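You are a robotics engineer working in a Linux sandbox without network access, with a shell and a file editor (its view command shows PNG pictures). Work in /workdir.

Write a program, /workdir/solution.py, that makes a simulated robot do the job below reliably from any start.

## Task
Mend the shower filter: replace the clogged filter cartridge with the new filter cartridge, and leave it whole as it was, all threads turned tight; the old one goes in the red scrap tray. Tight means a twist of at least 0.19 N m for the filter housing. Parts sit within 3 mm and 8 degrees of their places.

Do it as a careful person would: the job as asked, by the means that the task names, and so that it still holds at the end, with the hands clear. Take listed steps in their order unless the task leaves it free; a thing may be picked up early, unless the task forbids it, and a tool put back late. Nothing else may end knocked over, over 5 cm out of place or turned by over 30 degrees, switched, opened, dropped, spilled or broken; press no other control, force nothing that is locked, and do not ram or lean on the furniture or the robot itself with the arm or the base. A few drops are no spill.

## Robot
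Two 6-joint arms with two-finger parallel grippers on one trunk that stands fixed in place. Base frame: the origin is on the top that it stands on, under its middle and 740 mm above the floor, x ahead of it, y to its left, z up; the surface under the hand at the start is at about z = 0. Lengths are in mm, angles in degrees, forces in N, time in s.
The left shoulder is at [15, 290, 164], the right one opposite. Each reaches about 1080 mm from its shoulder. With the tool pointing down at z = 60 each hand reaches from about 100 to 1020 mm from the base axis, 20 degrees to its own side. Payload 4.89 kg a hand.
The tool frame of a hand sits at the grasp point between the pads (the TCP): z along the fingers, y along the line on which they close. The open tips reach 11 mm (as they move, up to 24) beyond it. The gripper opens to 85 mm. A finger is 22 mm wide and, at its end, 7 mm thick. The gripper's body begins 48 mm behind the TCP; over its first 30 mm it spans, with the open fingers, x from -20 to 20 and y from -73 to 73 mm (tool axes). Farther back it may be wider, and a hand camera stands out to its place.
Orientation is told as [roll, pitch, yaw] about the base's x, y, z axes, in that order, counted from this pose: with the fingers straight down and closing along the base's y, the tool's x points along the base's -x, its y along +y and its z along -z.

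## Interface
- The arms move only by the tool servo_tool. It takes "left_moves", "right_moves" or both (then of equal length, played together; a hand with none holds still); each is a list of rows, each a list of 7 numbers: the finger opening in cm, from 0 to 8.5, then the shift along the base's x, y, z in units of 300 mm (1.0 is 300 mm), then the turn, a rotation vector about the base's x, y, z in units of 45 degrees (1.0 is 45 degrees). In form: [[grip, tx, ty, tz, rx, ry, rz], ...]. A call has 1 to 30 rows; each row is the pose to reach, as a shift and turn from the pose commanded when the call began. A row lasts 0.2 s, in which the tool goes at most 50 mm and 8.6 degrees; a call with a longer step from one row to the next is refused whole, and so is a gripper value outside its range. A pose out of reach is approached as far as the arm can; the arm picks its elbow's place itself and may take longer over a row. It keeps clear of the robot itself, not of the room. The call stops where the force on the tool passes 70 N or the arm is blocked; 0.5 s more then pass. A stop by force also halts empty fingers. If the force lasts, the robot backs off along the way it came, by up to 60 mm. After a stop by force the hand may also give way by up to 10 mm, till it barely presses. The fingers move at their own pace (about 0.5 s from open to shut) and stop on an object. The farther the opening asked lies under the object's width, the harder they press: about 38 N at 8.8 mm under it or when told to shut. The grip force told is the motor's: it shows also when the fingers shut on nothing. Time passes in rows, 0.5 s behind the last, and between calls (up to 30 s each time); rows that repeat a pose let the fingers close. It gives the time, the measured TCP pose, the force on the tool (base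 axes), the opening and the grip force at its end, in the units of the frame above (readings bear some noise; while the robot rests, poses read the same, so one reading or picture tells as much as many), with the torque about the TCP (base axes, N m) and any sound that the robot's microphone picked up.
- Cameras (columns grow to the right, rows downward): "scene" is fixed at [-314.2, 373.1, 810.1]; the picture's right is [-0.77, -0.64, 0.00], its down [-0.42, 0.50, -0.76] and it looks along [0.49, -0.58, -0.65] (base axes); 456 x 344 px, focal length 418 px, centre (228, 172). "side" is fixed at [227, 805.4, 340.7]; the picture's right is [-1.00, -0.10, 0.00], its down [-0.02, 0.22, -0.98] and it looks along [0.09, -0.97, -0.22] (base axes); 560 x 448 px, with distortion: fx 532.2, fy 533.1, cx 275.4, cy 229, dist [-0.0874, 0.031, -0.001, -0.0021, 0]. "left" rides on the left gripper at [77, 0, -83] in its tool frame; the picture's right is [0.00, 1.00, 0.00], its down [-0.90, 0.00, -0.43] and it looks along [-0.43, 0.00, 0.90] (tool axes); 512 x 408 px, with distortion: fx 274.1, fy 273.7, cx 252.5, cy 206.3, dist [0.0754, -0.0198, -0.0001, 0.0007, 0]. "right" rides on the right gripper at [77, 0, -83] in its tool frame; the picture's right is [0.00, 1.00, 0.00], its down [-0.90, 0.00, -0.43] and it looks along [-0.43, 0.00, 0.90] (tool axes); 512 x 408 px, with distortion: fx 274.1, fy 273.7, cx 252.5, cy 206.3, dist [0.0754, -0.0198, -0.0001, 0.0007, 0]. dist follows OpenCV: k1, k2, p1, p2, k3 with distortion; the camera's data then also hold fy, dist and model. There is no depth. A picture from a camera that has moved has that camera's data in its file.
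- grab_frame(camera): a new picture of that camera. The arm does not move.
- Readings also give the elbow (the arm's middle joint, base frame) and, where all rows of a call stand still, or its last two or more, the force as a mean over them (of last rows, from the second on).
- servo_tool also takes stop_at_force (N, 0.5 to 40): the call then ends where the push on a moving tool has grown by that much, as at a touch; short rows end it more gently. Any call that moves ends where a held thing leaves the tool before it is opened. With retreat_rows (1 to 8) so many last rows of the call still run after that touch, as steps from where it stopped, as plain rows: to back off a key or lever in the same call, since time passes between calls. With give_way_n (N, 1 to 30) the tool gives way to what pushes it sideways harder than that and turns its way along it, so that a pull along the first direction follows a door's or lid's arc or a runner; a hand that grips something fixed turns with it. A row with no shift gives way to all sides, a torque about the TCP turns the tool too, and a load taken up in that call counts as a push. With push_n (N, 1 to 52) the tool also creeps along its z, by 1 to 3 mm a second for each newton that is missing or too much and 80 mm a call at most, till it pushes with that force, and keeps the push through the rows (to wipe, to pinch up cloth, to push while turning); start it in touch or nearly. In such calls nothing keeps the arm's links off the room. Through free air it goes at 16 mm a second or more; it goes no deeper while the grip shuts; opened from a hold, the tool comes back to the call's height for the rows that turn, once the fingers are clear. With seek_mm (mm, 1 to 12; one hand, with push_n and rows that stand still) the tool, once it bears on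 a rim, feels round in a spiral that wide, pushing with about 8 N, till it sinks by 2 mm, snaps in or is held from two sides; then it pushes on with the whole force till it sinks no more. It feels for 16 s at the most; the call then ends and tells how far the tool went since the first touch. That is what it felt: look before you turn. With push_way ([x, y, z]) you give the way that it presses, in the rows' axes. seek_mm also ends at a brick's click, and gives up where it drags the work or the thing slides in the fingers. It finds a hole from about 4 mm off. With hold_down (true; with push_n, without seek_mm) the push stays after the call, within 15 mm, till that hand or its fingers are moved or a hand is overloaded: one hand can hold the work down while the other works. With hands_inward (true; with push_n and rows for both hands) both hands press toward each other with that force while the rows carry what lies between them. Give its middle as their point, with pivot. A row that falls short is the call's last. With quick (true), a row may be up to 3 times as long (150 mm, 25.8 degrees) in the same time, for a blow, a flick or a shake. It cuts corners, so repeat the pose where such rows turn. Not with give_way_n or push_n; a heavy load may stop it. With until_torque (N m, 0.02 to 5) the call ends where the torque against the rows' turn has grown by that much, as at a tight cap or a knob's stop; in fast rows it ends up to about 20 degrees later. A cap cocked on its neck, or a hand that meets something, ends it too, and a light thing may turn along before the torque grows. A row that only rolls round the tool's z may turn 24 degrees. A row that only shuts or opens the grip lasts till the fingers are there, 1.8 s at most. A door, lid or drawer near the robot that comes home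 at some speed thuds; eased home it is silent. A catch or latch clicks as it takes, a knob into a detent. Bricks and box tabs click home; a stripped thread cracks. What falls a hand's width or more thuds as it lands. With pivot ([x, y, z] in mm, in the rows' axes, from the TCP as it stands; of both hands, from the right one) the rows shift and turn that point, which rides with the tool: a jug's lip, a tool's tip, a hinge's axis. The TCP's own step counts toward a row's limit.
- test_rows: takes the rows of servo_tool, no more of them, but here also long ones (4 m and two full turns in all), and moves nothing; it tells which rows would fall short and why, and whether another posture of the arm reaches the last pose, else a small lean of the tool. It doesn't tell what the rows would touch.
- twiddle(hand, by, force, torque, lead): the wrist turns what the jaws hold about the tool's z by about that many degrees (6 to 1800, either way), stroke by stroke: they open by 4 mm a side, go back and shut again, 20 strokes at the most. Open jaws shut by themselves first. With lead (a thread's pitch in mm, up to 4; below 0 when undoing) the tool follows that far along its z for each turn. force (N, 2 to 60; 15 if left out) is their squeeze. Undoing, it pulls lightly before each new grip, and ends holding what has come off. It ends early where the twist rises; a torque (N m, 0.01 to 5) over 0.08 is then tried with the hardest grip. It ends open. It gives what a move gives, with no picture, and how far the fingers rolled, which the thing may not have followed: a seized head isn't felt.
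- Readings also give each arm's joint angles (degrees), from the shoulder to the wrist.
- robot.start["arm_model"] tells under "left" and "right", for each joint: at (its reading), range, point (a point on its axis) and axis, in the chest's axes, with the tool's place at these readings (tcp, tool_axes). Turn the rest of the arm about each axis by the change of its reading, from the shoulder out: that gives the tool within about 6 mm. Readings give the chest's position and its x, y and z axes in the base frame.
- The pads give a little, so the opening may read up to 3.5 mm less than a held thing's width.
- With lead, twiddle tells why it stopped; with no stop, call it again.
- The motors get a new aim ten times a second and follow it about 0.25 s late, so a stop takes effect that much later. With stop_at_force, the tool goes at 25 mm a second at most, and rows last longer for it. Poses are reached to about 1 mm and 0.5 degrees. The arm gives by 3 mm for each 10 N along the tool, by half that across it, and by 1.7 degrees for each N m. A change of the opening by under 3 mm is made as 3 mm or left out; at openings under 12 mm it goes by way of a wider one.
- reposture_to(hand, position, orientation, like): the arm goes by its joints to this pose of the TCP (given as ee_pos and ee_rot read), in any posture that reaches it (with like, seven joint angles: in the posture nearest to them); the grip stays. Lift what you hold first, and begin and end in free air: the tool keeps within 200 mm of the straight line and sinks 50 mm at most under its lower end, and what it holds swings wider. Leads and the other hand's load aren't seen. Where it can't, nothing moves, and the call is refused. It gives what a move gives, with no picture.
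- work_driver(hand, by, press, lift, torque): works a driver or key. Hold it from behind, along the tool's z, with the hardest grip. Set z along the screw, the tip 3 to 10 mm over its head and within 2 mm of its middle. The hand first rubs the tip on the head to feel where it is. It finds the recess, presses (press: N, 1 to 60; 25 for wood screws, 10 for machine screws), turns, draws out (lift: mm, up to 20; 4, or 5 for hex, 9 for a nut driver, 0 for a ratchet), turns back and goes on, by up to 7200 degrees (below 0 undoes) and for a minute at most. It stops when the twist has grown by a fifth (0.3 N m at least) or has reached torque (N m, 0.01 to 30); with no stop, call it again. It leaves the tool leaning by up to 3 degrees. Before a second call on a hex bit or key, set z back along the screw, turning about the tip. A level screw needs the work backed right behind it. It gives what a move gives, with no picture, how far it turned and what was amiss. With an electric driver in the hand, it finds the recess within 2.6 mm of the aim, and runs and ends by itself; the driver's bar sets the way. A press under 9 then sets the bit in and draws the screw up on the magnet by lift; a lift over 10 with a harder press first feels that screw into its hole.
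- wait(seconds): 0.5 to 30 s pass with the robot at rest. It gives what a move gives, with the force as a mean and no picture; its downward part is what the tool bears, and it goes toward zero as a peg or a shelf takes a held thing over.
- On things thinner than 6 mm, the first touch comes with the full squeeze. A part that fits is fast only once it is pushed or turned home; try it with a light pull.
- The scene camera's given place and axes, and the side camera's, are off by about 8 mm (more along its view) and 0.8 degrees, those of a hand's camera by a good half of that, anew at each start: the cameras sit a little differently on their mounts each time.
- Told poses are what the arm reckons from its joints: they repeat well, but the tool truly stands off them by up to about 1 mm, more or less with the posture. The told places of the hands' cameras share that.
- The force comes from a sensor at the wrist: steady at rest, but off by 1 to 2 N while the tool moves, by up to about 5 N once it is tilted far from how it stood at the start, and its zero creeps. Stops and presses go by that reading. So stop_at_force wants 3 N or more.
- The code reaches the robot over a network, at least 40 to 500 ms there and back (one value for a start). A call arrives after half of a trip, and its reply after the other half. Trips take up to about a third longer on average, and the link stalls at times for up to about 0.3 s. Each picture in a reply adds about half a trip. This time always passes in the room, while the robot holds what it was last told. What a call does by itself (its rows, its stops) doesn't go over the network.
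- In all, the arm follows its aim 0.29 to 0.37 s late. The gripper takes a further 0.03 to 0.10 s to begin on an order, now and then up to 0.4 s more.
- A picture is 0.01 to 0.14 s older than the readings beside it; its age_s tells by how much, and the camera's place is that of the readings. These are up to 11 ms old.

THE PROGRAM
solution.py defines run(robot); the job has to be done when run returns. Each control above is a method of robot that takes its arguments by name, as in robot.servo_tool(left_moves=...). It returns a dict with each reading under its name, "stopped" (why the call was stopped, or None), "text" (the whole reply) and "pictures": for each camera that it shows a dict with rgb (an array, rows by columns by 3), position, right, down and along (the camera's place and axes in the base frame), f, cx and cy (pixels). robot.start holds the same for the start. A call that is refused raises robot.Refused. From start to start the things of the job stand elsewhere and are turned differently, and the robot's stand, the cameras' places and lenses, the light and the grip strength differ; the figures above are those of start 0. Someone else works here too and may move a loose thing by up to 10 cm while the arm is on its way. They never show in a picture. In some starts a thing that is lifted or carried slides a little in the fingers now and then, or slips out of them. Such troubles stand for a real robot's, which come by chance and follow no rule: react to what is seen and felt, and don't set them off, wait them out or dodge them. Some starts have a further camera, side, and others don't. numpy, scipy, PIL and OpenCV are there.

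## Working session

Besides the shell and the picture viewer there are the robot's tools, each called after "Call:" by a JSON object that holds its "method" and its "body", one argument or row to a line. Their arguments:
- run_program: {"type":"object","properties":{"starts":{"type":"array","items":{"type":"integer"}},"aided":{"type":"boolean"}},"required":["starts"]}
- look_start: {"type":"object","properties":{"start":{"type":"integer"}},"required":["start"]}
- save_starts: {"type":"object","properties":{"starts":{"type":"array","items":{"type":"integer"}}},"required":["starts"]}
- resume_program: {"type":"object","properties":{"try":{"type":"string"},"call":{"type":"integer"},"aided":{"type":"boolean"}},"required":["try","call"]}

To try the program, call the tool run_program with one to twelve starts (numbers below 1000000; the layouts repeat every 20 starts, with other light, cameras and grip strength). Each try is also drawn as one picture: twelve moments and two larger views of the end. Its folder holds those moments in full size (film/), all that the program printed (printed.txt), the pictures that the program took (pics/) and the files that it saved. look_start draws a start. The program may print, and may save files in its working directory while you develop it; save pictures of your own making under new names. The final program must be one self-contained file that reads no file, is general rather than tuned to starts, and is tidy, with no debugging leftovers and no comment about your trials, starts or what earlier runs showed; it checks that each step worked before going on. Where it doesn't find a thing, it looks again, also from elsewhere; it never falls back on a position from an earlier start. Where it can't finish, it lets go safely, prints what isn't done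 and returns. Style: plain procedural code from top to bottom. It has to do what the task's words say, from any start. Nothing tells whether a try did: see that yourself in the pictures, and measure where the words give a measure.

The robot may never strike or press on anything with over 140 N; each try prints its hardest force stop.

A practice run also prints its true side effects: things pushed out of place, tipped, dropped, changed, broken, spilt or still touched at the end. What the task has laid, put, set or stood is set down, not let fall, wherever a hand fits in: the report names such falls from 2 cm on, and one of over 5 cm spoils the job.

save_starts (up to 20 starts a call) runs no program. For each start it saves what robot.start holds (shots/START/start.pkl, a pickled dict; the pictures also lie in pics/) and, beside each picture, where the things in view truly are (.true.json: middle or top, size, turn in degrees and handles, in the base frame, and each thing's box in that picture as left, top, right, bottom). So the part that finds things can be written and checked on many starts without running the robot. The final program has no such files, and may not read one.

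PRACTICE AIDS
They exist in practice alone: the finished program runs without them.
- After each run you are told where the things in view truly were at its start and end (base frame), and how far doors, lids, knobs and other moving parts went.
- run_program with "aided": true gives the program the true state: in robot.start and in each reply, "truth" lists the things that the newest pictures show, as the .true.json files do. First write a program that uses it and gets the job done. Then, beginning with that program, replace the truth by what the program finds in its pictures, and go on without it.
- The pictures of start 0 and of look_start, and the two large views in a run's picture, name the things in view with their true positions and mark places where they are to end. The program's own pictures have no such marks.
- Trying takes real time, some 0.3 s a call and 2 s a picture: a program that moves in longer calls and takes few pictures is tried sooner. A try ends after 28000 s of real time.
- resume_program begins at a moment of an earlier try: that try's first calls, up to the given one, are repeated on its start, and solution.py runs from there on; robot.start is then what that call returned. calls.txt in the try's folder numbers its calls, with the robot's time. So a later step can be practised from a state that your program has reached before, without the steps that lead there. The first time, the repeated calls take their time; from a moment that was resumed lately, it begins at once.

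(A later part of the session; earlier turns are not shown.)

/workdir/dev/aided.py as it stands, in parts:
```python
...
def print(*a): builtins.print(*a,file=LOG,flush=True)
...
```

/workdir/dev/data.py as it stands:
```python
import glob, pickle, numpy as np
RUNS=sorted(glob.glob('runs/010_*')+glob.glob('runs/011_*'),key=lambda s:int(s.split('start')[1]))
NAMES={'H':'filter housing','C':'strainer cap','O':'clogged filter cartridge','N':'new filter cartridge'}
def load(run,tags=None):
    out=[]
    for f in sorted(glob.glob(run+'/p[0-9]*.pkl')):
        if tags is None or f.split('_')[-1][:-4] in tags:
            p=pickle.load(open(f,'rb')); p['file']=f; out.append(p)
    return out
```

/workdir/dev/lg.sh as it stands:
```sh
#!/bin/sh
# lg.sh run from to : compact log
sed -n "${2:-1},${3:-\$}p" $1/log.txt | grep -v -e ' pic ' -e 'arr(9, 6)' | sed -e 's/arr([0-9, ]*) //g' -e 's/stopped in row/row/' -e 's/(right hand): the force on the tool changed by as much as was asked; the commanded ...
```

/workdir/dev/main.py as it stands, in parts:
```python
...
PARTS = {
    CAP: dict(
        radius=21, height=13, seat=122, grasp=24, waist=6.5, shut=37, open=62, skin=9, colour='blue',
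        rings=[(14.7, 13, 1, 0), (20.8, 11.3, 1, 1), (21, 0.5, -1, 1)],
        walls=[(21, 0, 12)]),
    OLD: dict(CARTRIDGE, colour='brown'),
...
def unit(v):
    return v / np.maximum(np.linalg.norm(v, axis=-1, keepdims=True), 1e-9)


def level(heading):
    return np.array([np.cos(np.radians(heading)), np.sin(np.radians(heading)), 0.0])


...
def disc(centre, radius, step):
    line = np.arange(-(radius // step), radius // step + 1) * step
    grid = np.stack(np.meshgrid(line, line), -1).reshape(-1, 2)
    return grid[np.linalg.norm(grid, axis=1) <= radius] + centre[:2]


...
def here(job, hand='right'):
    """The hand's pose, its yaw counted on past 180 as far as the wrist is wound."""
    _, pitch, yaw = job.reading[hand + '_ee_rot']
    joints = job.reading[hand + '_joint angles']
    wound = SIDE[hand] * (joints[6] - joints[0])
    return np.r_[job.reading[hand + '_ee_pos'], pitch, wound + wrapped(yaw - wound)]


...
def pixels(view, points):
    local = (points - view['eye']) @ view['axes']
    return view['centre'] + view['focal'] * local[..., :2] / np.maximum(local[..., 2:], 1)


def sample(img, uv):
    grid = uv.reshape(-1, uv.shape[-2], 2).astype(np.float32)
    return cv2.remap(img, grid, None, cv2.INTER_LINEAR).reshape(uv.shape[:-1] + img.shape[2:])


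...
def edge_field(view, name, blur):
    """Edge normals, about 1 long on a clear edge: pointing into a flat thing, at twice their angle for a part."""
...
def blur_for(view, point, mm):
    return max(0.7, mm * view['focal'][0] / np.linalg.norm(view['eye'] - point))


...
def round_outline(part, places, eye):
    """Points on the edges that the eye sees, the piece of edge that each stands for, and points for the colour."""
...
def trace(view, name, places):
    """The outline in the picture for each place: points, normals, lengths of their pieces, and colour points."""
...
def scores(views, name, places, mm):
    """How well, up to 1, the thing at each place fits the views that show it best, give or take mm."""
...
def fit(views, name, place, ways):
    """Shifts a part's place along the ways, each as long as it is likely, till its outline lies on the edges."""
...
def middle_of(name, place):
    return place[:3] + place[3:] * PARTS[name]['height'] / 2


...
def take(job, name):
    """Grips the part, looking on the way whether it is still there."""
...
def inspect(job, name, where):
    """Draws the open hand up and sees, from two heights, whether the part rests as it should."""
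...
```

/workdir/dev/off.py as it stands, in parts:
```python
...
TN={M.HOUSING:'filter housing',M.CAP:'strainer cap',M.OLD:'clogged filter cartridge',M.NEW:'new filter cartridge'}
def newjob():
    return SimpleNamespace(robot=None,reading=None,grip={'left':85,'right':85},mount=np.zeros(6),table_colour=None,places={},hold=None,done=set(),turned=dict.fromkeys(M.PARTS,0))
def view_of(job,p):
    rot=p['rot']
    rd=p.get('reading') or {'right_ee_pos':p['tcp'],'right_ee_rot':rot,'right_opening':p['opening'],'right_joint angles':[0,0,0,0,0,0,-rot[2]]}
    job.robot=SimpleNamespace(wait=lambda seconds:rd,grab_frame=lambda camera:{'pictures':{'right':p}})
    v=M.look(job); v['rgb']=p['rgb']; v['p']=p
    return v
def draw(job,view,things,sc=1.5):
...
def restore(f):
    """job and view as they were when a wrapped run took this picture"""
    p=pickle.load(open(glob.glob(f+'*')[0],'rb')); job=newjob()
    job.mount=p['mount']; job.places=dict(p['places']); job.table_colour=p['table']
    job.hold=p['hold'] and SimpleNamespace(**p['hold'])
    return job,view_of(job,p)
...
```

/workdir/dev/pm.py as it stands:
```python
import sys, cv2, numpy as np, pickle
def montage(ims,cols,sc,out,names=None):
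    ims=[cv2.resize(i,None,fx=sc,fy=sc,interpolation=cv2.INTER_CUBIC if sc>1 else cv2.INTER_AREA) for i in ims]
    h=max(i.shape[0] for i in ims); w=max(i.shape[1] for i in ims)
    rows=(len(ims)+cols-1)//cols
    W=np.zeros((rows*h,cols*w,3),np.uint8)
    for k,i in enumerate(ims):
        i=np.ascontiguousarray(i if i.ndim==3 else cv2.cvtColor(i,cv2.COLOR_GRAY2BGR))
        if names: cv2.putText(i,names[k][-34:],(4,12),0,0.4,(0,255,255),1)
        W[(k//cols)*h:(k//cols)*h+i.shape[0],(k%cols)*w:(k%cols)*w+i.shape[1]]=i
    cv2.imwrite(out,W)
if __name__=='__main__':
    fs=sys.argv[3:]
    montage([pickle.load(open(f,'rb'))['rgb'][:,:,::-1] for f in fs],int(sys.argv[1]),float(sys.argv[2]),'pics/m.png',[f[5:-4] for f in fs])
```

Call:
{"method": "run_program", "body": {
  "starts": [1,2,7,8,9,15],
  "aided": true
}}

```text
start 1: the program ran to its end; ended at 570 s after 325 calls; force stops 0; side effects: none; picture: runs/014_start1/film.png
truly, at the start (base frame, mm): new filter cartridge middle [409.0, -339.0, 40.0], turned -44.0 degrees; strainer cap middle [305.0, -80.0, 128.0], turned -90.0 degrees; filter housing middle [305.0, -80.0, 110.0], turned -90.0 degrees; clogged filter cartridge middle [305.0, -80.0, 90.0], turned -90.0 degrees; scrap top [175.0, 117.0, 4.0], turned -61.0 degrees; leaflet middle [544.0, 43.0, 133.0], turned -103.0 degrees
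truly, at the end (base frame, mm): new filter cartridge middle [305.0, -80.0, 90.0], turned -44.0 degrees; strainer cap middle [305.0, -80.0, 128.0], turned -90.0 degrees; filter housing middle [305.0, -80.0, 110.0], turned -87.0 degrees; clogged filter cartridge middle [177.0, 115.0, 44.0], turned -90.0 degrees; red scrap tray middle [175.0, 117.0, 15.0], turned -61.0 degrees
The filter is mended and tight, and the clogged cartridge is in the tray.

start 2: the program ran to its end; ended at 578 s after 376 calls; force stops 0; side effects: none; picture: runs/014_start2/film.png
truly, at the start (base frame, mm): new filter cartridge middle [319.0, -59.0, 40.0], turned -44.0 degrees; strainer cap middle [355.0, 70.0, 128.0], turned -90.0 degrees; filter housing middle [355.0, 70.0, 110.0], turned -90.0 degrees; clogged filter cartridge middle [355.0, 70.0, 90.0], turned -90.0 degrees; scrap top [304.0, 311.0, 4.0], turned -92.0 degrees; red scrap tray middle [304.0, 311.0, 15.0], turned -92.0 degrees; leaflet middle [625.0, 102.0, 133.0], turned -83.0 degrees
truly, at the end (base frame, mm): new filter cartridge middle [355.0, 69.0, 90.0], turned -45.0 degrees; strainer cap middle [355.0, 69.0, 128.0], turned -90.0 degrees; filter housing middle [355.0, 70.0, 110.0], turned -84.0 degrees; clogged filter cartridge middle [302.0, 310.0, 44.0], turned -90.0 degrees; scrap top [304.0, 311.0, 4.0], turned -92.0 degrees; leaflet middle [625.0, 102.0, 133.0], turned -83.0 degrees
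The filter is mended and tight, and the clogged cartridge is in the tray.

start 7: the program ran to its end; ended at 594 s after 381 calls; force stops 0; side effects: none; picture: runs/014_start7/film.png
truly, at the start (base frame, mm): new filter cartridge middle [179.0, -185.0, 40.0], turned 2.0 degrees; strainer cap middle [255.0, 20.0, 128.0], turned -90.0 degrees; filter housing middle [255.0, 20.0, 110.0], turned -90.0 degrees; clogged filter cartridge middle [255.0, 20.0, 90.0], turned -90.0 degrees; scrap top [118.0, 149.0, 4.0], turned -103.0 degrees; leaflet middle [441.0, 147.0, 133.0], turned -83.0 degrees
truly, at the end (base frame, mm): new filter cartridge middle [255.0, 20.0, 90.0], turned 2.0 degrees; strainer cap middle [256.0, 20.0, 128.0], turned -100.0 degrees; filter housing middle [255.0, 20.0, 110.0], turned -86.0 degrees; clogged filter cartridge middle [120.0, 150.0, 44.0], turned -92.0 degrees; scrap top [118.0, 149.0, 4.0], turned -103.0 degrees; leaflet middle [441.0, 147.0, 133.0], turned -83.0 degrees; red scrap tray middle [118.0, 149.0, 15.0], turned -103.0 degrees
The filter is mended and tight, and the clogged cartridge is in the tray.

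start 8: the program ran to its end; ended at 1589 s after 533 calls; force stops 0; side effects: none; picture: runs/014_start8/film.png
truly, at the start (base frame, mm): new filter cartridge middle [216.0, -157.0, 40.0], turned -105.0 degrees; strainer cap middle [355.0, -30.0, 128.0], turned -90.0 degrees; filter housing middle [355.0, -30.0, 110.0], turned -90.0 degrees; clogged filter cartridge middle [355.0, -30.0, 90.0], turned -90.0 degrees; scrap top [347.0, 231.0, 4.0], turned -102.0 degrees; leaflet middle [663.0, 77.0, 133.0], turned -91.0 degrees; red scrap tray middle [347.0, 231.0, 15.0], turned -102.0 degrees
truly, at the end (base frame, mm): new filter cartridge middle [355.0, -31.0, 90.0], turned -105.0 degrees; strainer cap middle [356.0, -30.0, 128.0], turned -90.0 degrees; filter housing middle [248.0, 11.0, 29.0], turned -24.0 degrees; clogged filter cartridge middle [347.0, 230.0, 44.0], turned -90.0 degrees; scrap top [347.0, 231.0, 4.0], turned -102.0 degrees
Stopped: the housing could not be moved. Not done: fit the new cartridge, the cap and the housing.

start 9: the program ran to its end; ended at 536 s after 384 calls; force stops 0; side effects: none; picture: runs/014_start9/film.png
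truly, at the start (base frame, mm): new filter cartridge middle [156.0, -261.0, 40.0], turned -34.0 degrees; strainer cap middle [255.0, -30.0, 128.0], turned -90.0 degrees; filter housing middle [255.0, -30.0, 110.0], turned -90.0 degrees; clogged filter cartridge middle [255.0, -30.0, 90.0], turned -90.0 degrees; scrap top [136.0, 223.0, 4.0], turned -102.0 degrees; leaflet middle [519.0, 7.0, 133.0], turned -102.0 degrees
truly, at the end (base frame, mm): new filter cartridge middle [254.0, -31.0, 90.0], turned -34.0 degrees; strainer cap middle [254.0, -30.0, 128.0], turned -90.0 degrees; filter housing middle [255.0, -30.0, 110.0], turned -87.0 degrees; clogged filter cartridge middle [137.0, 225.0, 44.0], turned -90.0 degrees; red scrap tray middle [136.0, 223.0, 15.0], turned -102.0 degrees
The filter is mended and tight, and the clogged cartridge is in the tray.

start 15: the program ran to its end; ended at 577 s after 355 calls; force stops 0; side effects: none; picture: runs/014_start15/film.png
truly, at the start (base frame, mm): new filter cartridge middle [180.0, -207.0, 40.0], turned -86.0 degrees; strainer cap middle [305.0, -30.0, 128.0], turned -90.0 degrees; filter housing middle [305.0, -30.0, 110.0], turned -90.0 degrees; clogged filter cartridge middle [305.0, -30.0, 90.0], turned -90.0 degrees; scrap top [245.0, 203.0, 4.0], turned -124.0 degrees; leaflet middle [537.0, -127.0, 133.0], turned -110.0 degrees
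truly, at the end (base frame, mm): new filter cartridge middle [305.0, -29.0, 90.0], turned -86.0 degrees; strainer cap middle [305.0, -29.0, 128.0], turned -90.0 degrees; filter housing middle [305.0, -30.0, 110.0], turned -83.0 degrees; clogged filter cartridge middle [245.0, 205.0, 44.0], turned -91.0 degrees; scrap top [245.0, 203.0, 4.0], turned -124.0 degrees; red scrap tray middle [245.0, 203.0, 15.0], turned -124.0 degrees
The filter is mended and tight, and the clogged cartridge is in the tray.
```

```bash
cd /workdir; n=$(grep -n "> transfer  housing filter" runs/014_start8/log.txt | head -1 | cut -d: -f1); dev/lg.sh runs/014_start8 $n $((n+110))
```

```text
 358.2 c241  > transfer  housing filter
 358.2 c241  > take  housing
 360.1 c243  = plan_grasp  housing -> ([230.  -29.9  76.  0.  -0. ], 0.00)  
 365.3 c248  = best_match 1v housing 1 -> ([230.26 -29.82  0.  0.  0.  1.  ], 0.67) err [ 0.3 -0.8  0. ] tilt 0/0 
 370.7 c252  = best_match 1v housing 1 -> ([230.21 -29.77  0.  0.  0.  1.  ], 0.51) err [ 0.2 -0.8  0. ] tilt 0/0 
 373.2 c254  = close_on  housing 0.00 -> True at [230.2 -29.4  76.2  0.  -0.1] op 55.2 gf 39.3 F [-0.6, -0.8, 1.4] M 0.02 
 373.2 c254  < take  -> True  
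 373.2 c254  > put  filter
 373.2 c255  = plan_put  filter -> ([355.5 -30.8  71. ], 208.50)  
 375.3 c256  STOP servo_tool {} row 7 (right hand): the held thing left the tool; the commanded pose is now the measured one [230.0, -29.7, 190.6] [0.2, -0.3, -0.7] [0.02, 0.05, 0.0]
 375.3 c256  < put  -> False  
 375.3 c256  > set_down_anywhere 
 376.9 c257  = open_up  -> None at [230.  -29.7 190.9  0.2  -0.1] op 76.0 gf 0.1 F [0.3, -0.3, -0.9] M 0.0 
 376.9 c257  < set_down_anywhere  -> None  
 376.9 c257  > look_round 
 387.3 c267  = find_flat 2v scrap tray [347.5 230.  78. ] 115 -> [347.5 230.  78. ]  
 396.1 c272  = best_match 3v housing 2 {'fits': 10} -> ([305.4  181.06  97.55  0.01  0.03  -1.  ], 0.41) err [ 57.7 171.6  20.6] tilt 178/91 cpu 24.2
 426.3 c277  = best_match 4v housing 2 {'fits': 10} -> ([390.69 244.7  32.18  -0.97  0.25  0.02], 0.42) err [ 96.2 245.7  4.3] tilt 89/91 cpu 41.0
 462.8 c282  = best_match 5v housing 2 {'fits': 10} -> ([410.47 241.85  32.74  -0.97  0.23  -0.02], 0.43) err [115.7 241.8  2.9] tilt 91/91 cpu 54.0
 499.2 c287  = best_match 6v housing 2 {'fits': 10} -> ([350.84 -36.4  62.1  -0.03  0.01  1.  ], 0.52) err [101.6 -47.2  81.1] tilt 2/91 cpu 83.7
 499.2 c287  < look_round  -> None
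 499.2 c287  > take  housing
 499.2 c287  > unscrew 
 539.6 c294  = close_on  housing -> False at [ 355.7  -30.6  138.3  0.4 -113. ] op 76.4 gf 0.1 F [0.3, -0.5, 0.3] M 0.02 
 539.6 c294  < unscrew  -> False  
 539.6 c294  < take  -> False  
 539.6 c294  > look_round 
 551.9 c304  = find_flat 2v scrap tray [347.5 230.  78. ] 115 -> [347.5 230.  78. ]  
 560.8 c309  = best_match 3v housing 2 {'fits': 10} -> ([305.69 181.29  95.91  -0.  0.03  -1.  ], 0.41) err [ 57.6 171.7  18.9] tilt 178/91 cpu 22.8
 589.5 c314  = best_match 4v housing 2 {'fits': 10} -> ([392.59 253.51  33.08  -1.  0.06  0.01], 0.42) err [ 96.7 245.5  4.3] tilt 90/91 cpu 41.1
 625.7 c319  = best_match 5v housing 2 {'fits': 10} -> ([349.41 -24.76  61.91  0.01  -0.01  1.  ], 0.42) err [101.9 -36.3  80.9] tilt 1/91 cpu 57.4
 662.1 c324  = best_match 6v housing 2 {'fits': 10} -> ([351.7  -36.83  62.57  -0.04  0.01  1.  ], 0.49) err [101.8 -47.2  81.5] tilt 2/91 cpu 75.3
 662.1 c324  < look_round  -> None
 662.1 c324  > take  housing
 662.1 c324  > unscrew 
 702.6 c331  = close_on  housing -> False at [ 355.3  -30.5  137.6  0.2 -112.7] op 76.4 gf 0.2 F [-0.1, -0.3, 0.1] M 0.05 
 702.6 c331  < unscrew  -> False  
 702.6 c331  < take  -> False  
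 702.6 c331  > look_round 
 715.1 c341  = find_flat 2v scrap tray [347.5 230.  78. ] 115 -> [347.5 230.  79. ]  
 724.1 c346  = best_match 3v housing 2 {'fits': 10} -> ([348.05 -30.79  61.73  -0.03  0.01  1.  ], 0.42) err [ 98.7 -41.5  80.7] tilt 2/91 cpu 23.1
 753.0 c351  = best_match 4v housing 2 {'fits': 10} -> ([347.71 -31.78  61.26  -0.02  0.02  1.  ], 0.43) err [ 98.8 -41.9  80.2] tilt 2/91 cpu 53.2
 789.5 c356  = best_match 5v housing 2 {'fits': 10} -> ([349.22 -23.66  62.47  0.  -0.02  1.  ], 0.44) err [101.4 -35.8  81.5] tilt 1/91 cpu 68.2
 826.1 c361  = best_match 6v housing 2 {'fits': 10} -> ([351.55 -36.79  61.25  -0.03  0.01  1.  ], 0.52) err [102.3 -47.1  80.2] tilt 2/91 cpu 109.3
 826.1 c361  < look_round  -> None
 826.1 c361  > take  housing
 826.1 c361  > unscrew 
 866.6 c368  = close_on  housing -> False at [ 355.8  -30.7  137.1  -0.1 -113. ] op 76.8 gf 0.0 F [0.0, -0.1, 0.3] M 0.02 
 866.6 c368  < unscrew  -> False  
 866.6 c368  < take  -> False  
 866.6 c368  > look_round 
 878.7 c378  = find_flat 2v scrap tray [347.5 230.  79. ] 115 -> [347.5 230.  79. ]  
 887.9 c383  = best_match 3v housing 2 {'fits': 10} -> ([348.29 -31.3  61.26  -0.02  0.02  1.  ], 0.42) err [ 99.3 -41.3  80.2] tilt 2/91 cpu 26.0
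 919.5 c388  = best_match 4v housing 2 {'fits': 10} -> ([317.98 260.85  33.03  0.96  -0.28  0.02], 0.41) err [116.1 236.6  4.9] tilt 89/91 cpu 48.2
 955.9 c393  = best_match 5v housing 2 {'fits': 10} -> ([302.83 268.71  29.72  0.96  -0.26  0.08], 0.41) err [101.1 245.4  4.6] tilt 85/91 cpu 67.2
 992.4 c398  = best_match 6v housing 2 {'fits': 10} -> ([347.13 -32.24  62.23  -0.01  0.03  1.  ], 0.51) err [ 98.7 -42.  81.2] tilt 2/91 cpu 106.6
 992.4 c398  < look_round  -> None
 992.4 c398  > take  housing
 992.4 c398  > unscrew 
1032.8 c405  = close_on  housing -> False at [ 355.4  -30.8  138.6  0.1 -113.1] op 76.0 gf 0.0 F [0.3, -0.3, 0.4] M 0.01 
1032.8 c405  < unscrew  -> False  
1032.8 c405  < take  -> False  
1032.8 c405  > look_round 
1045.1 c415  = find_flat 2v scrap tray [347.5 230.  79. ] 115 -> [347.5 230.  79. ]  
1054.3 c420  = best_match 3v housing 2 {'fits': 10} -> ([347.47 -30.8  61.5  -0.01  0.01  1.  ], 0.42) err [ 98.8 -41.5  80.5] tilt 1/91 cpu 29.0
```

View /workdir/runs/014_start8/film.png

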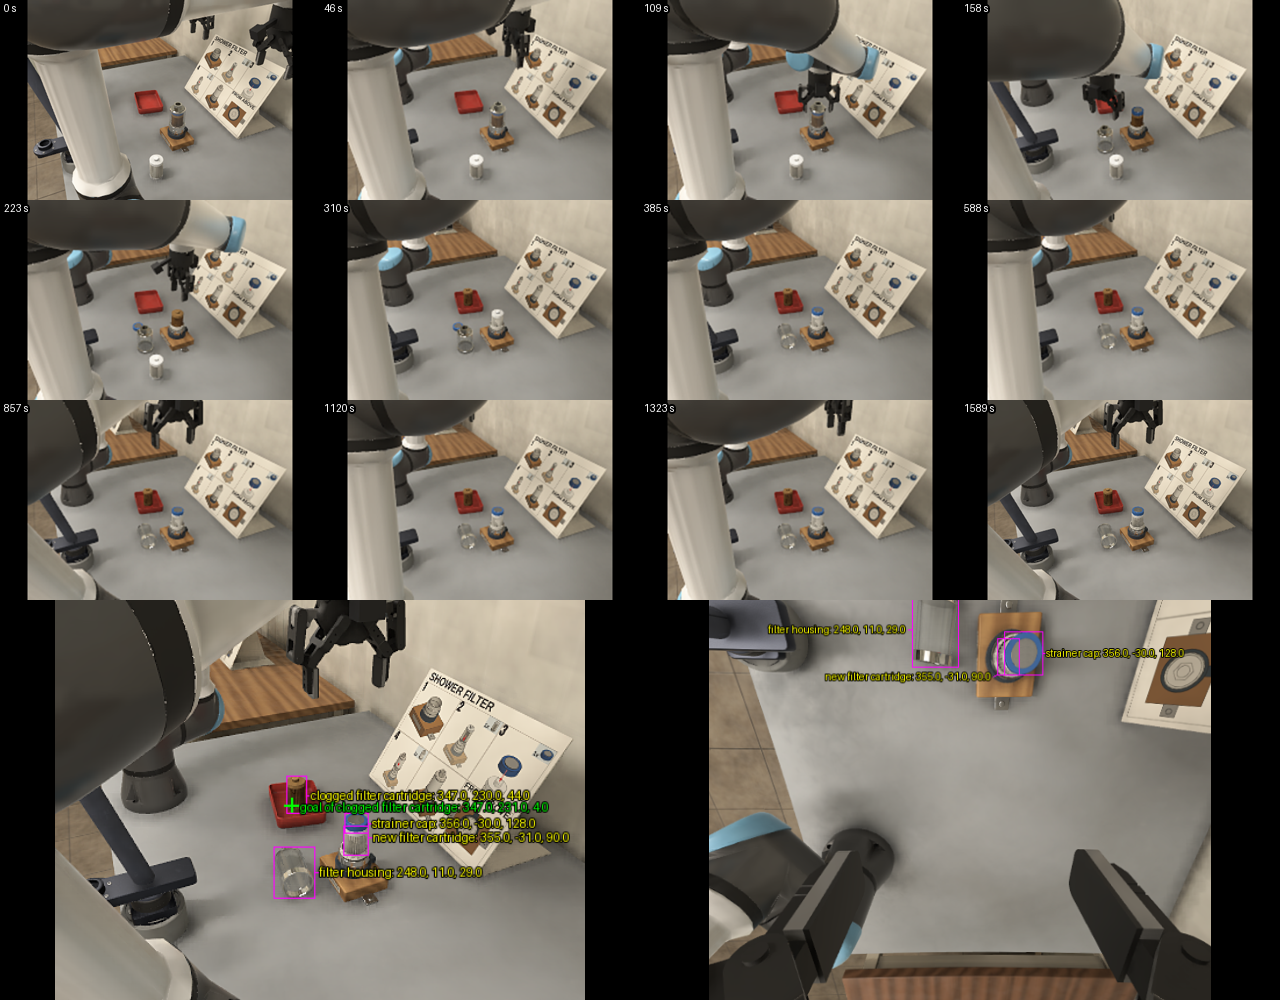

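```bash
cd /workdir && grep -n " pic " runs/014_start8/log.txt | sed -n 38,50p | cut -c1-100; cat > dev/t13.py <<'EOF'
from off import *
import sys
run='runs/014_start8/'
n0=int(sys.argv[1])
vs=[]
for k in range(n0,n0+6):
    job,v=restore(run+'p%02d_'%k); vs.append(v)
print(v['p']['truth']['filter housing'])
mid=np.array([248,11,29.])
pl=np.array([np.r_[mid-48*M.level(h),M.level(h)] for h in range(0,360,5)])
s=M.scores(vs,M.HOUSING,pl,2); print(np.round(s*100)); 
f=M.fit(vs,M.HOUSING,pl[s.argmax()],M.ANY_WAY); print(f,[ (round(M.scores([v],M.HOUSING,f[None],2)[0],2),round(M.scores([v],M.HOUSING,f[None],.5)[0],2)) for v in vs])
ims=[]
for v in vs:
    uv=M.pixels(v,mid)
    for th in ([],[(M.HOUSING,f)]):
        im=draw(job,v,th,4); im=cv2.copyMakeBorder(im,200,200,200,200,0); u=(uv*4).astype(int)+200
        ims.append(im[max(0,u[1]-170):u[1]+170,max(0,u[0]-170):u[0]+170] if 0<uv[0]<512 and 0<uv[1]<408 else im[:340,:340])
montage(ims[::2]+ims[1::2],6,0.9,'pics/m.png')
EOF
n=$(awk '/held thing left/{f=1} f&&/ pic /{print $4;exit}' runs/014_start8/log.txt); echo $n; python3 dev/t13.py $n
```

```text
176: 333.4 c220       pic 38 [355.7  29.2 150. ] [-0.1, -0.1, 0.4]
182: 344.4 c228         pic 39 [355.6 -30.6 146.2] [0.5, -0.2, 0.5]
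183: 347.4 c231         pic 40 [355.3 -31.  228.2] [-0.2, 0.2, 0.4]
190: 352.9 c236       pic 41 [ 230.7 -170.   420.3] [-0.2, 0.2, -0.1]
191: 358.2 c241       pic 42 [231.  110.1 420.4] [-0.2, 0.1, -0.1]
201: 365.3 c248       pic 43 [229.8 -29.9 161.6] [-0.1, 0.1, -0.1]
203: 370.7 c252       pic 44 [230.3 -29.2  75.8] [-0.4, -0.4, -0.1]
215: 381.9 c262       pic 45 [ 230.1 -169.9  419.6] [0.2, 0.0, 0.0]
216: 387.3 c267       pic 46 [230.5 109.8 420.4] [0.0, 0.1, 0.3]
220: 396.1 c272       pic 47 [399.8 -29.9 420.5] [-0.1, 0.0, 170.0]
222: 426.3 c277       pic 48 [279.9 120.  419.7] [0.2, -0.2, 90.3]
224: 462.8 c282       pic 49 [329.5 280.5 420.2] [0.1, -0.1, 0.3]
226: 499.2 c287       pic 50 [ 280.2 -120.2  420.8] [0.0, -0.4, -90.1]
45
{'name': 'filter housing', 'centre': [248.0, 11.0, 29.0], 'size': [59.0, 58.0, 96.0], 'yaw': -24.0, 'tilt': 91, 'foot_top_z': [-4.0, 62.0]}
[11.  4.  3.  4.  5.  7.  6. 10. 10.  8.  7.  6.  8. 13. 18. 26. 34. 27. 15. 10.  8.  7. 10. 12.  9.  6.  5.  9.  4.  6.  7.  7.  8. 11. 12. 14.  9.  7.  8.  8. 10.  8.  8.  9.  9.  8.  7.  9.  9.
 12. 15. 20. 23. 21. 17. 10.  7.  5.  0.  1.  2.  6.  6.  3.  8.  8.  7.  7.  7. 11. 13. 11.]
[241.  -37.9  28.9   0.2   1.   -0. ] [(np.float64(0.34), np.float64(0.4)), (np.float64(0.3), np.float64(0.32)), (np.float64(0.24), np.float64(0.29)), (np.float64(0.24), np.float64(0.29)), (np.float64(0.38), np.float64(0.4)), (np.float64(0.32), np.float64(0.34))]
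```

View /workdir/pics/m.png

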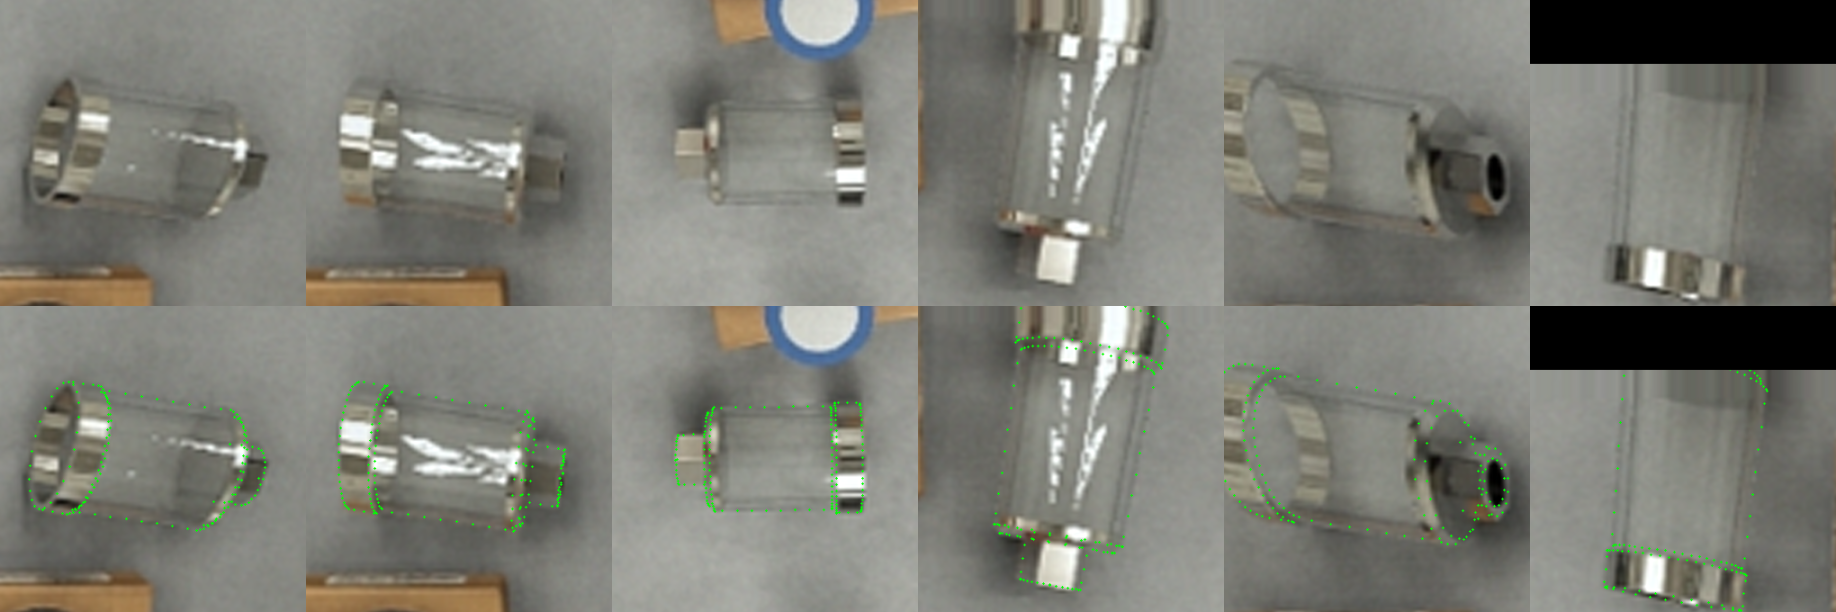

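```bash
cd /workdir && cat > dev/sets.py <<'EOF'
from off import *
cal=pickle.load(open('dev/cal.pkl','rb'))
def true_of(views,n,t):
    P=M.PARTS[n]; mid=np.array(t['centre'],float)
    if t['tilt']<20: pl=np.r_[mid-M.UP*P['height']/2,M.UP]
    elif t['tilt']>160: pl=np.r_[mid+M.UP*P['height']/2,-M.UP]
    else:
        pls=np.array([np.r_[mid-P['height']/2*M.level(h),M.level(h)] for h in range(0,360,3)])
        pl=pls[M.scores(views,n,pls,1.5).argmax()]
    return M.fit(views,n,pl,M.ANY_WAY*0.1)
def build():
    S=[]
    for r in ('102','109','113'):
        run='runs/012_start'+r; ps=load(run); job=newjob(); view_of(job,ps[0]); job.mount=np.array(cal[run][:6])
        far=[view_of(job,p) for p in ps[16:19]]; near=[view_of(job,p) for p in ps[19:]]
        for k,n in enumerate((M.HOUSING,M.CAP,M.OLD)):
            t=ps[18]['truth'][TN[n]]; nv=near[2*k:2*k+2]; pl=true_of(far+nv,n,t)
            S.append((r,n,t['tilt'],'far',far,pl))
            for v in nv: S.append((r,n,t['tilt'],'near',[v],pl))
    vs=[restore('runs/014_start8/p%02d_'%k)[1] for k in (45,46,47)]
    S.append(('8',M.HOUSING,91,'far',vs,true_of(vs,M.HOUSING,vs[0]['p']['truth']['filter housing'])))
    for r in (1,2,7,8,9,15):
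        fs=sorted(glob.glob(f'runs/014_start{r}/p*take.pkl'))
        for f in fs[4:6]+fs[8:10]:
            job,v=restore(f[:-4]); c=M.here(job)
            n=min((n for n in M.PARTS if n in job.places),key=lambda n:np.linalg.norm(job.places[n][:2]-c[:2]))
            S.append((str(r),n,0,'near',[v],true_of([v],n,v['p']['truth'][TN[n]])))
    return S
EOF
cat > dev/t14.py <<'EOF'
from sets import *
S=build()
def sc(views,name,places,mm,floor,clip):
    res=[]
    for view in views:
        img=cv2.GaussianBlur(2*np.sqrt(view['img']),(0,0),b:=M.blur_for(view,places[0,:3],mm))
        gx,gy=(cv2.Sobel(img,cv2.CV_32F,*w)*(b+.5)/8 for w in((1,0),(0,1)))
        xx,yy,xy=(gx*gx).mean(2),(gy*gy).mean(2),(gx*gy).mean(2)
        fl=floor**2 if floor<1 else floor*np.median(xx+yy)
        field=np.dstack([xx-yy,2*xy])/(xx+yy+fl)[...,None]
        uv,normal,length,skin=M.trace(view,name,places)
        normal=np.stack([normal[...,0]**2-normal[...,1]**2,2*normal.prod(-1)],-1)
        seen=length*M.sample(view['free'],uv)
        res.append((np.maximum((M.sample(field,uv)*normal).sum(-1),clip)*seen).sum(1)/np.maximum(seen.sum(1),.7*length.sum(1)))
    sc.med=np.sqrt(np.median(xx+yy))
    return np.sort(res,0)[-2:].mean(0)
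V=[(0.025,-1),(0.012,-1),(0.006,-1),(2,-1),(0.012,-.3),(0.012,0)]
print(V)
for r,n,tilt,kind,vs,pl in S:
    if n==M.CAP: continue
    d=M.disc(np.zeros(2),40,2); d=d[np.linalg.norm(d,axis=1)>7]; off=pl+np.pad(d,((0,0),(0,4)))
    print(r.ljust(4),n[:7],str(tilt).ljust(3),kind.ljust(5),' | '.join('%2.0f/%2.0f'%(100*sc(vs,n,pl[None],.5,*v)[0],100*sc(vs,n,off,.5,*v).max()) for v in V),'med %.4f'%sc.med)
EOF
python3 dev/t14.py
```

```text
[(0.025, -1), (0.012, -1), (0.006, -1), (2, -1), (0.012, -0.3), (0.012, 0)]
102  housing 91  far   36/28 | 39/32 | 40/34 | 38/32 | 42/37 | 48/44 med 0.0111
102  housing 91  near  42/25 | 49/33 | 52/37 | 49/32 | 52/38 | 55/43 med 0.0087
102  housing 91  near  47/31 | 52/37 | 54/38 | 51/35 | 55/42 | 60/48 med 0.0107
102  clogged 0   far   82/52 | 85/58 | 86/61 | 85/58 | 85/60 | 86/63 med 0.0111
102  clogged 0   near  82/27 | 87/38 | 89/43 | 87/38 | 87/40 | 87/44 med 0.0084
102  clogged 0   near  83/26 | 86/31 | 87/34 | 85/30 | 86/38 | 86/45 med 0.0104
109  housing 91  far   45/28 | 49/33 | 51/36 | 49/33 | 53/39 | 58/46 med 0.0110
109  housing 91  near  50/19 | 59/26 | 62/30 | 58/25 | 60/30 | 63/36 med 0.0086
109  housing 91  near  51/29 | 57/36 | 59/39 | 56/35 | 60/41 | 63/46 med 0.0095
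109  clogged 90  far   75/51 | 78/54 | 79/55 | 78/54 | 79/59 | 80/64 med 0.0110
109  clogged 90  near  83/48 | 87/52 | 88/54 | 87/52 | 88/56 | 89/61 med 0.0086
109  clogged 90  near  80/40 | 84/47 | 85/51 | 84/47 | 84/53 | 85/57 med 0.0091
113  housing 0   far   57/45 | 60/49 | 60/50 | 59/48 | 61/51 | 63/53 med 0.0124
113  housing 0   near  65/31 | 70/40 | 72/44 | 70/39 | 71/41 | 72/44 med 0.0088
113  housing 0   near  70/32 | 73/37 | 74/39 | 73/37 | 74/40 | 75/46 med 0.0089
113  clogged 90  far   77/52 | 80/54 | 80/55 | 79/54 | 81/59 | 82/64 med 0.0124
113  clogged 90  near  85/54 | 88/56 | 89/56 | 88/56 | 88/60 | 88/65 med 0.0091
113  clogged 90  near  80/46 | 82/49 | 83/50 | 82/49 | 83/54 | 85/59 med 0.0092
8    housing 91  far   37/23 | 43/25 | 45/26 | 43/25 | 46/30 | 50/39 med 0.0108
1    new car 0   near  85/31 | 89/42 | 90/47 | 89/42 | 89/44 | 89/48 med 0.0084
1    new car 0   near  73/19 | 78/26 | 79/30 | 78/27 | 78/31 | 80/37 med 0.0077
1    housing 0   near  69/34 | 74/42 | 76/46 | 73/40 | 75/44 | 76/48 med 0.0101
1    housing 0   near  56/24 | 60/28 | 61/30 | 60/28 | 63/31 | 66/38 med 0.0094
2    new car 0   near  76/25 | 79/34 | 80/42 | 79/36 | 79/35 | 80/41 med 0.0071
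2    new car 0   near  79/26 | 83/32 | 85/34 | 84/33 | 84/36 | 84/41 med 0.0071
2    housing 0   near  79/34 | 82/39 | 83/42 | 82/39 | 82/42 | 83/47 med 0.0085
2    housing 0   near  44/29 | 47/35 | 48/37 | 47/35 | 48/36 | 49/39 med 0.0077
7    clogged 0   near  75/47 | 79/49 | 79/50 | 76/47 | 79/52 | 79/57 med 0.0166
7    clogged 0   near  76/33 | 79/35 | 80/35 | 77/33 | 80/37 | 81/44 med 0.0164
8    new car 0   near  84/23 | 88/32 | 89/38 | 88/33 | 88/35 | 88/39 med 0.0080
8    new car 0   near  76/16 | 80/22 | 81/27 | 80/23 | 81/27 | 81/32 med 0.0079
8    housing 0   near  68/35 | 71/40 | 72/41 | 71/40 | 72/42 | 74/46 med 0.0080
8    housing 0   near  54/19 | 58/23 | 59/26 | 58/24 | 61/26 | 64/35 med 0.0076
9    new car 0   near  94/23 | 95/34 | 95/44 | 95/36 | 95/36 | 95/40 med 0.0076
9    new car 0   near  88/16 | 90/24 | 90/31 | 90/26 | 90/27 | 90/31 med 0.0068
15   clogged 0   near  73/47 | 76/50 | 77/53 | 76/50 | 76/52 | 78/56 med 0.0089
15   clogged 0   near  77/34 | 81/38 | 82/42 | 81/37 | 81/41 | 81/47 med 0.0092
```

```bash
cd /workdir && cat > dev/t15.py <<'EOF'
from sets import *
S=build()
P=M.PARTS[M.HOUSING]
groups={}
for r,n,tilt,kind,vs,pl in S:
    if n!=M.HOUSING: continue
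    for v in vs:
        d=np.linalg.norm(v['eye']-M.middle_of(n,pl))
        g=('lie' if tilt>20 else 'up')+('far' if d>350 else 'hov' if d>170 else 'grasp')
        groups.setdefault(g,[]).append((v,pl))
# more standing views
for r in (1,2,7,8,9,15):
    for f in sorted(glob.glob(f'runs/014_start{r}/p*lookround.pkl'))[:2]+sorted(glob.glob(f'runs/014_start{r}/p*inspect.pkl'))[:2]:
        job,v=restore(f[:-4]); n=M.HOUSING; pl=true_of([v],n,v['p']['truth'][TN[n]]); d=np.linalg.norm(v['eye']-M.middle_of(n,pl))
        groups.setdefault('up'+('far' if d>350 else 'hov' if d>170 else 'grasp'),[]).append((v,pl))
print({g:len(x) for g,x in groups.items()})
def resp(v,pl,part):
    pts,pcs,_=M.round_outline(part,pl[None],v['eye']); uv=M.pixels(v,pts); al=(M.pixels(v,pts+.01*pcs)-uv)*100
    nm=M.unit(al[...,::-1]*[1,-1]); L=np.linalg.norm(al,axis=-1)*M.sample(v['free'],uv)
    if 'fld' not in v: v['fld']=M.edge_field(v,M.HOUSING,M.blur_for(v,pl[:3],.5))
    nm=np.stack([nm[...,0]**2-nm[...,1]**2,2*nm.prod(-1)],-1)
    return ((M.sample(v['fld'],uv)*nm).sum(-1)*L).sum(),L.sum()
def row(part):
    return ' '.join('%s %3.0f(%3.0f)'%(g,100*(a:=np.mean([resp(v,pl,part) for v,pl in x],0))[0]/max(a[1],1e-6),a[1]) for g,x in sorted(groups.items()))
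for ring in P['rings']+[(27.7,77,0,1),(24.9,80,0,1),(26,0.5,-1,0),(12.3,96,1,1),(14,96,1,1),(13.3,80,0,1),(27.7,76,0,1),(27.3,78,1,1),(25.5,80,1,1),(24,80,1,1),(27,14.5,0,1),(28.9,14,0,1),(29,0,-1,1),(26,77,0,1)]:
    print(str(ring).ljust(22),row(dict(P,rings=[ring],walls=[])))
for w in P['walls']+[(25,16,77),(26.5,16,77),(28,16,77),(12.5,80,96),(14,80,96)]:
    print(str(w).ljust(22),row(dict(P,rings=[],walls=[w])))
EOF
python3 dev/t15.py
```

```text
{'liefar': 9, 'liehov': 4, 'upfar': 15, 'uphov': 11, 'upgrasp': 9}
(9.4, 96, 1, 0)        liefar  34(  5) liehov   0(  0) upfar  73( 39) upgrasp  91(141) uphov  77( 95)
(13.3, 96, 1, 1)       liefar  42( 21) liehov  60( 39) upfar  64( 55) upgrasp  56(197) uphov  48(135)
(24.9, 80, 1, 1)       liefar  50( 42) liehov  64( 74) upfar  74(100) upgrasp  60(342) uphov  78(234)
(27.7, 77, 1, 1)       liefar  25( 47) liehov  62( 82) upfar  70(110) upgrasp  58(373) uphov  75(257)
(26.7, 15.7, 0, 1)     liefar  18( 35) liehov  11( 77) upfar  78( 44) upgrasp  87(108) uphov  90( 75)
(29.1, 13.5, 0, 1)     liefar  26( 38) liehov  51( 84) upfar  60( 48) upgrasp  76(117) uphov  73( 82)
(28.6, 0.5, -1, 1)     liefar  47( 51) liehov  60( 84) upfar  68( 47) upgrasp  55(108) uphov  64( 77)
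(27.7, 77, 0, 1)       liefar  22( 36) liehov  62( 82) upfar  57( 48) upgrasp  77(158) uphov  69(102)
(24.9, 80, 0, 1)       liefar  58( 32) liehov  64( 74) upfar  65( 43) upgrasp  85(144) uphov  81( 93)
(26, 0.5, -1, 0)       liefar  54( 25) liehov   0(  0) upfar   0(  0) upgrasp   0(  0) uphov   0(  0)
(12.3, 96, 1, 1)       liefar  44( 19) liehov  54( 36) upfar  56( 51) upgrasp  21(185) uphov  29(125)
(14, 96, 1, 1)         liefar  39( 22) liehov  54( 41) upfar  61( 58) upgrasp  47(207) uphov  45(142)
(13.3, 80, 0, 1)       liefar  43( 17) liehov  44( 38) upfar  27( 23) upgrasp  20( 73) uphov  42( 49)
(27.7, 76, 0, 1)       liefar   1( 36) liehov  15( 82) upfar  61( 48) upgrasp  74(157) uphov  73(102)
(27.3, 78, 1, 1)       liefar  37( 46) liehov  68( 81) upfar  63(109) upgrasp  25(370) uphov  62(254)
(25.5, 80, 1, 1)       liefar  51( 43) liehov  59( 76) upfar  69(102) upgrasp  38(351) uphov  68(240)
(24, 80, 1, 1)         liefar  49( 40) liehov  64( 71) upfar  77( 96) upgrasp  18(329) uphov  61(226)
(27, 14.5, 0, 1)       liefar  27( 35) liehov  42( 78) upfar  68( 45) upgrasp  82(109) uphov  87( 76)
(28.9, 14, 0, 1)       liefar  30( 38) liehov  52( 83) upfar  59( 48) upgrasp  75(117) uphov  69( 81)
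(29, 0, -1, 1)         liefar  52( 52) liehov  64( 85) upfar  70( 48) upgrasp  49(109) uphov  60( 78)
(26, 77, 0, 1)         liefar  15( 33) liehov  14( 77) upfar  23( 45) upgrasp   0(147) uphov  -5( 96)
(28.9, 0, 14)          liefar  50( 16) liehov  63( 42) upfar  69(  5) upgrasp  59( 20) uphov  65(  9)
(27.3, 16, 77)         liefar  39( 70) liehov  51(167) upfar  59( 24) upgrasp  58(143) uphov  54( 58)
(13.3, 80, 96)         liefar  22( 18) liehov -20( 39) upfar  32(  7) upgrasp  31( 67) uphov  28( 23)
(25, 16, 77)           liefar  18( 70) liehov  30(167) upfar  45( 24) upgrasp  33(139) uphov  43( 58)
(26.5, 16, 77)         liefar  30( 70) liehov  31(167) upfar  54( 24) upgrasp  32(142) uphov  50( 58)
(28, 16, 77)           liefar  43( 70) liehov  44(167) upfar  58( 24) upgrasp  59(144) uphov  43( 58)
(12.5, 80, 96)         liefar  17( 18) liehov -35( 39) upfar  32(  7) upgrasp  16( 66) uphov  24( 23)
(14, 80, 96)           liefar  26( 18) liehov -11( 39) upfar  27(  7) upgrasp  41( 67) uphov  29( 23)
```

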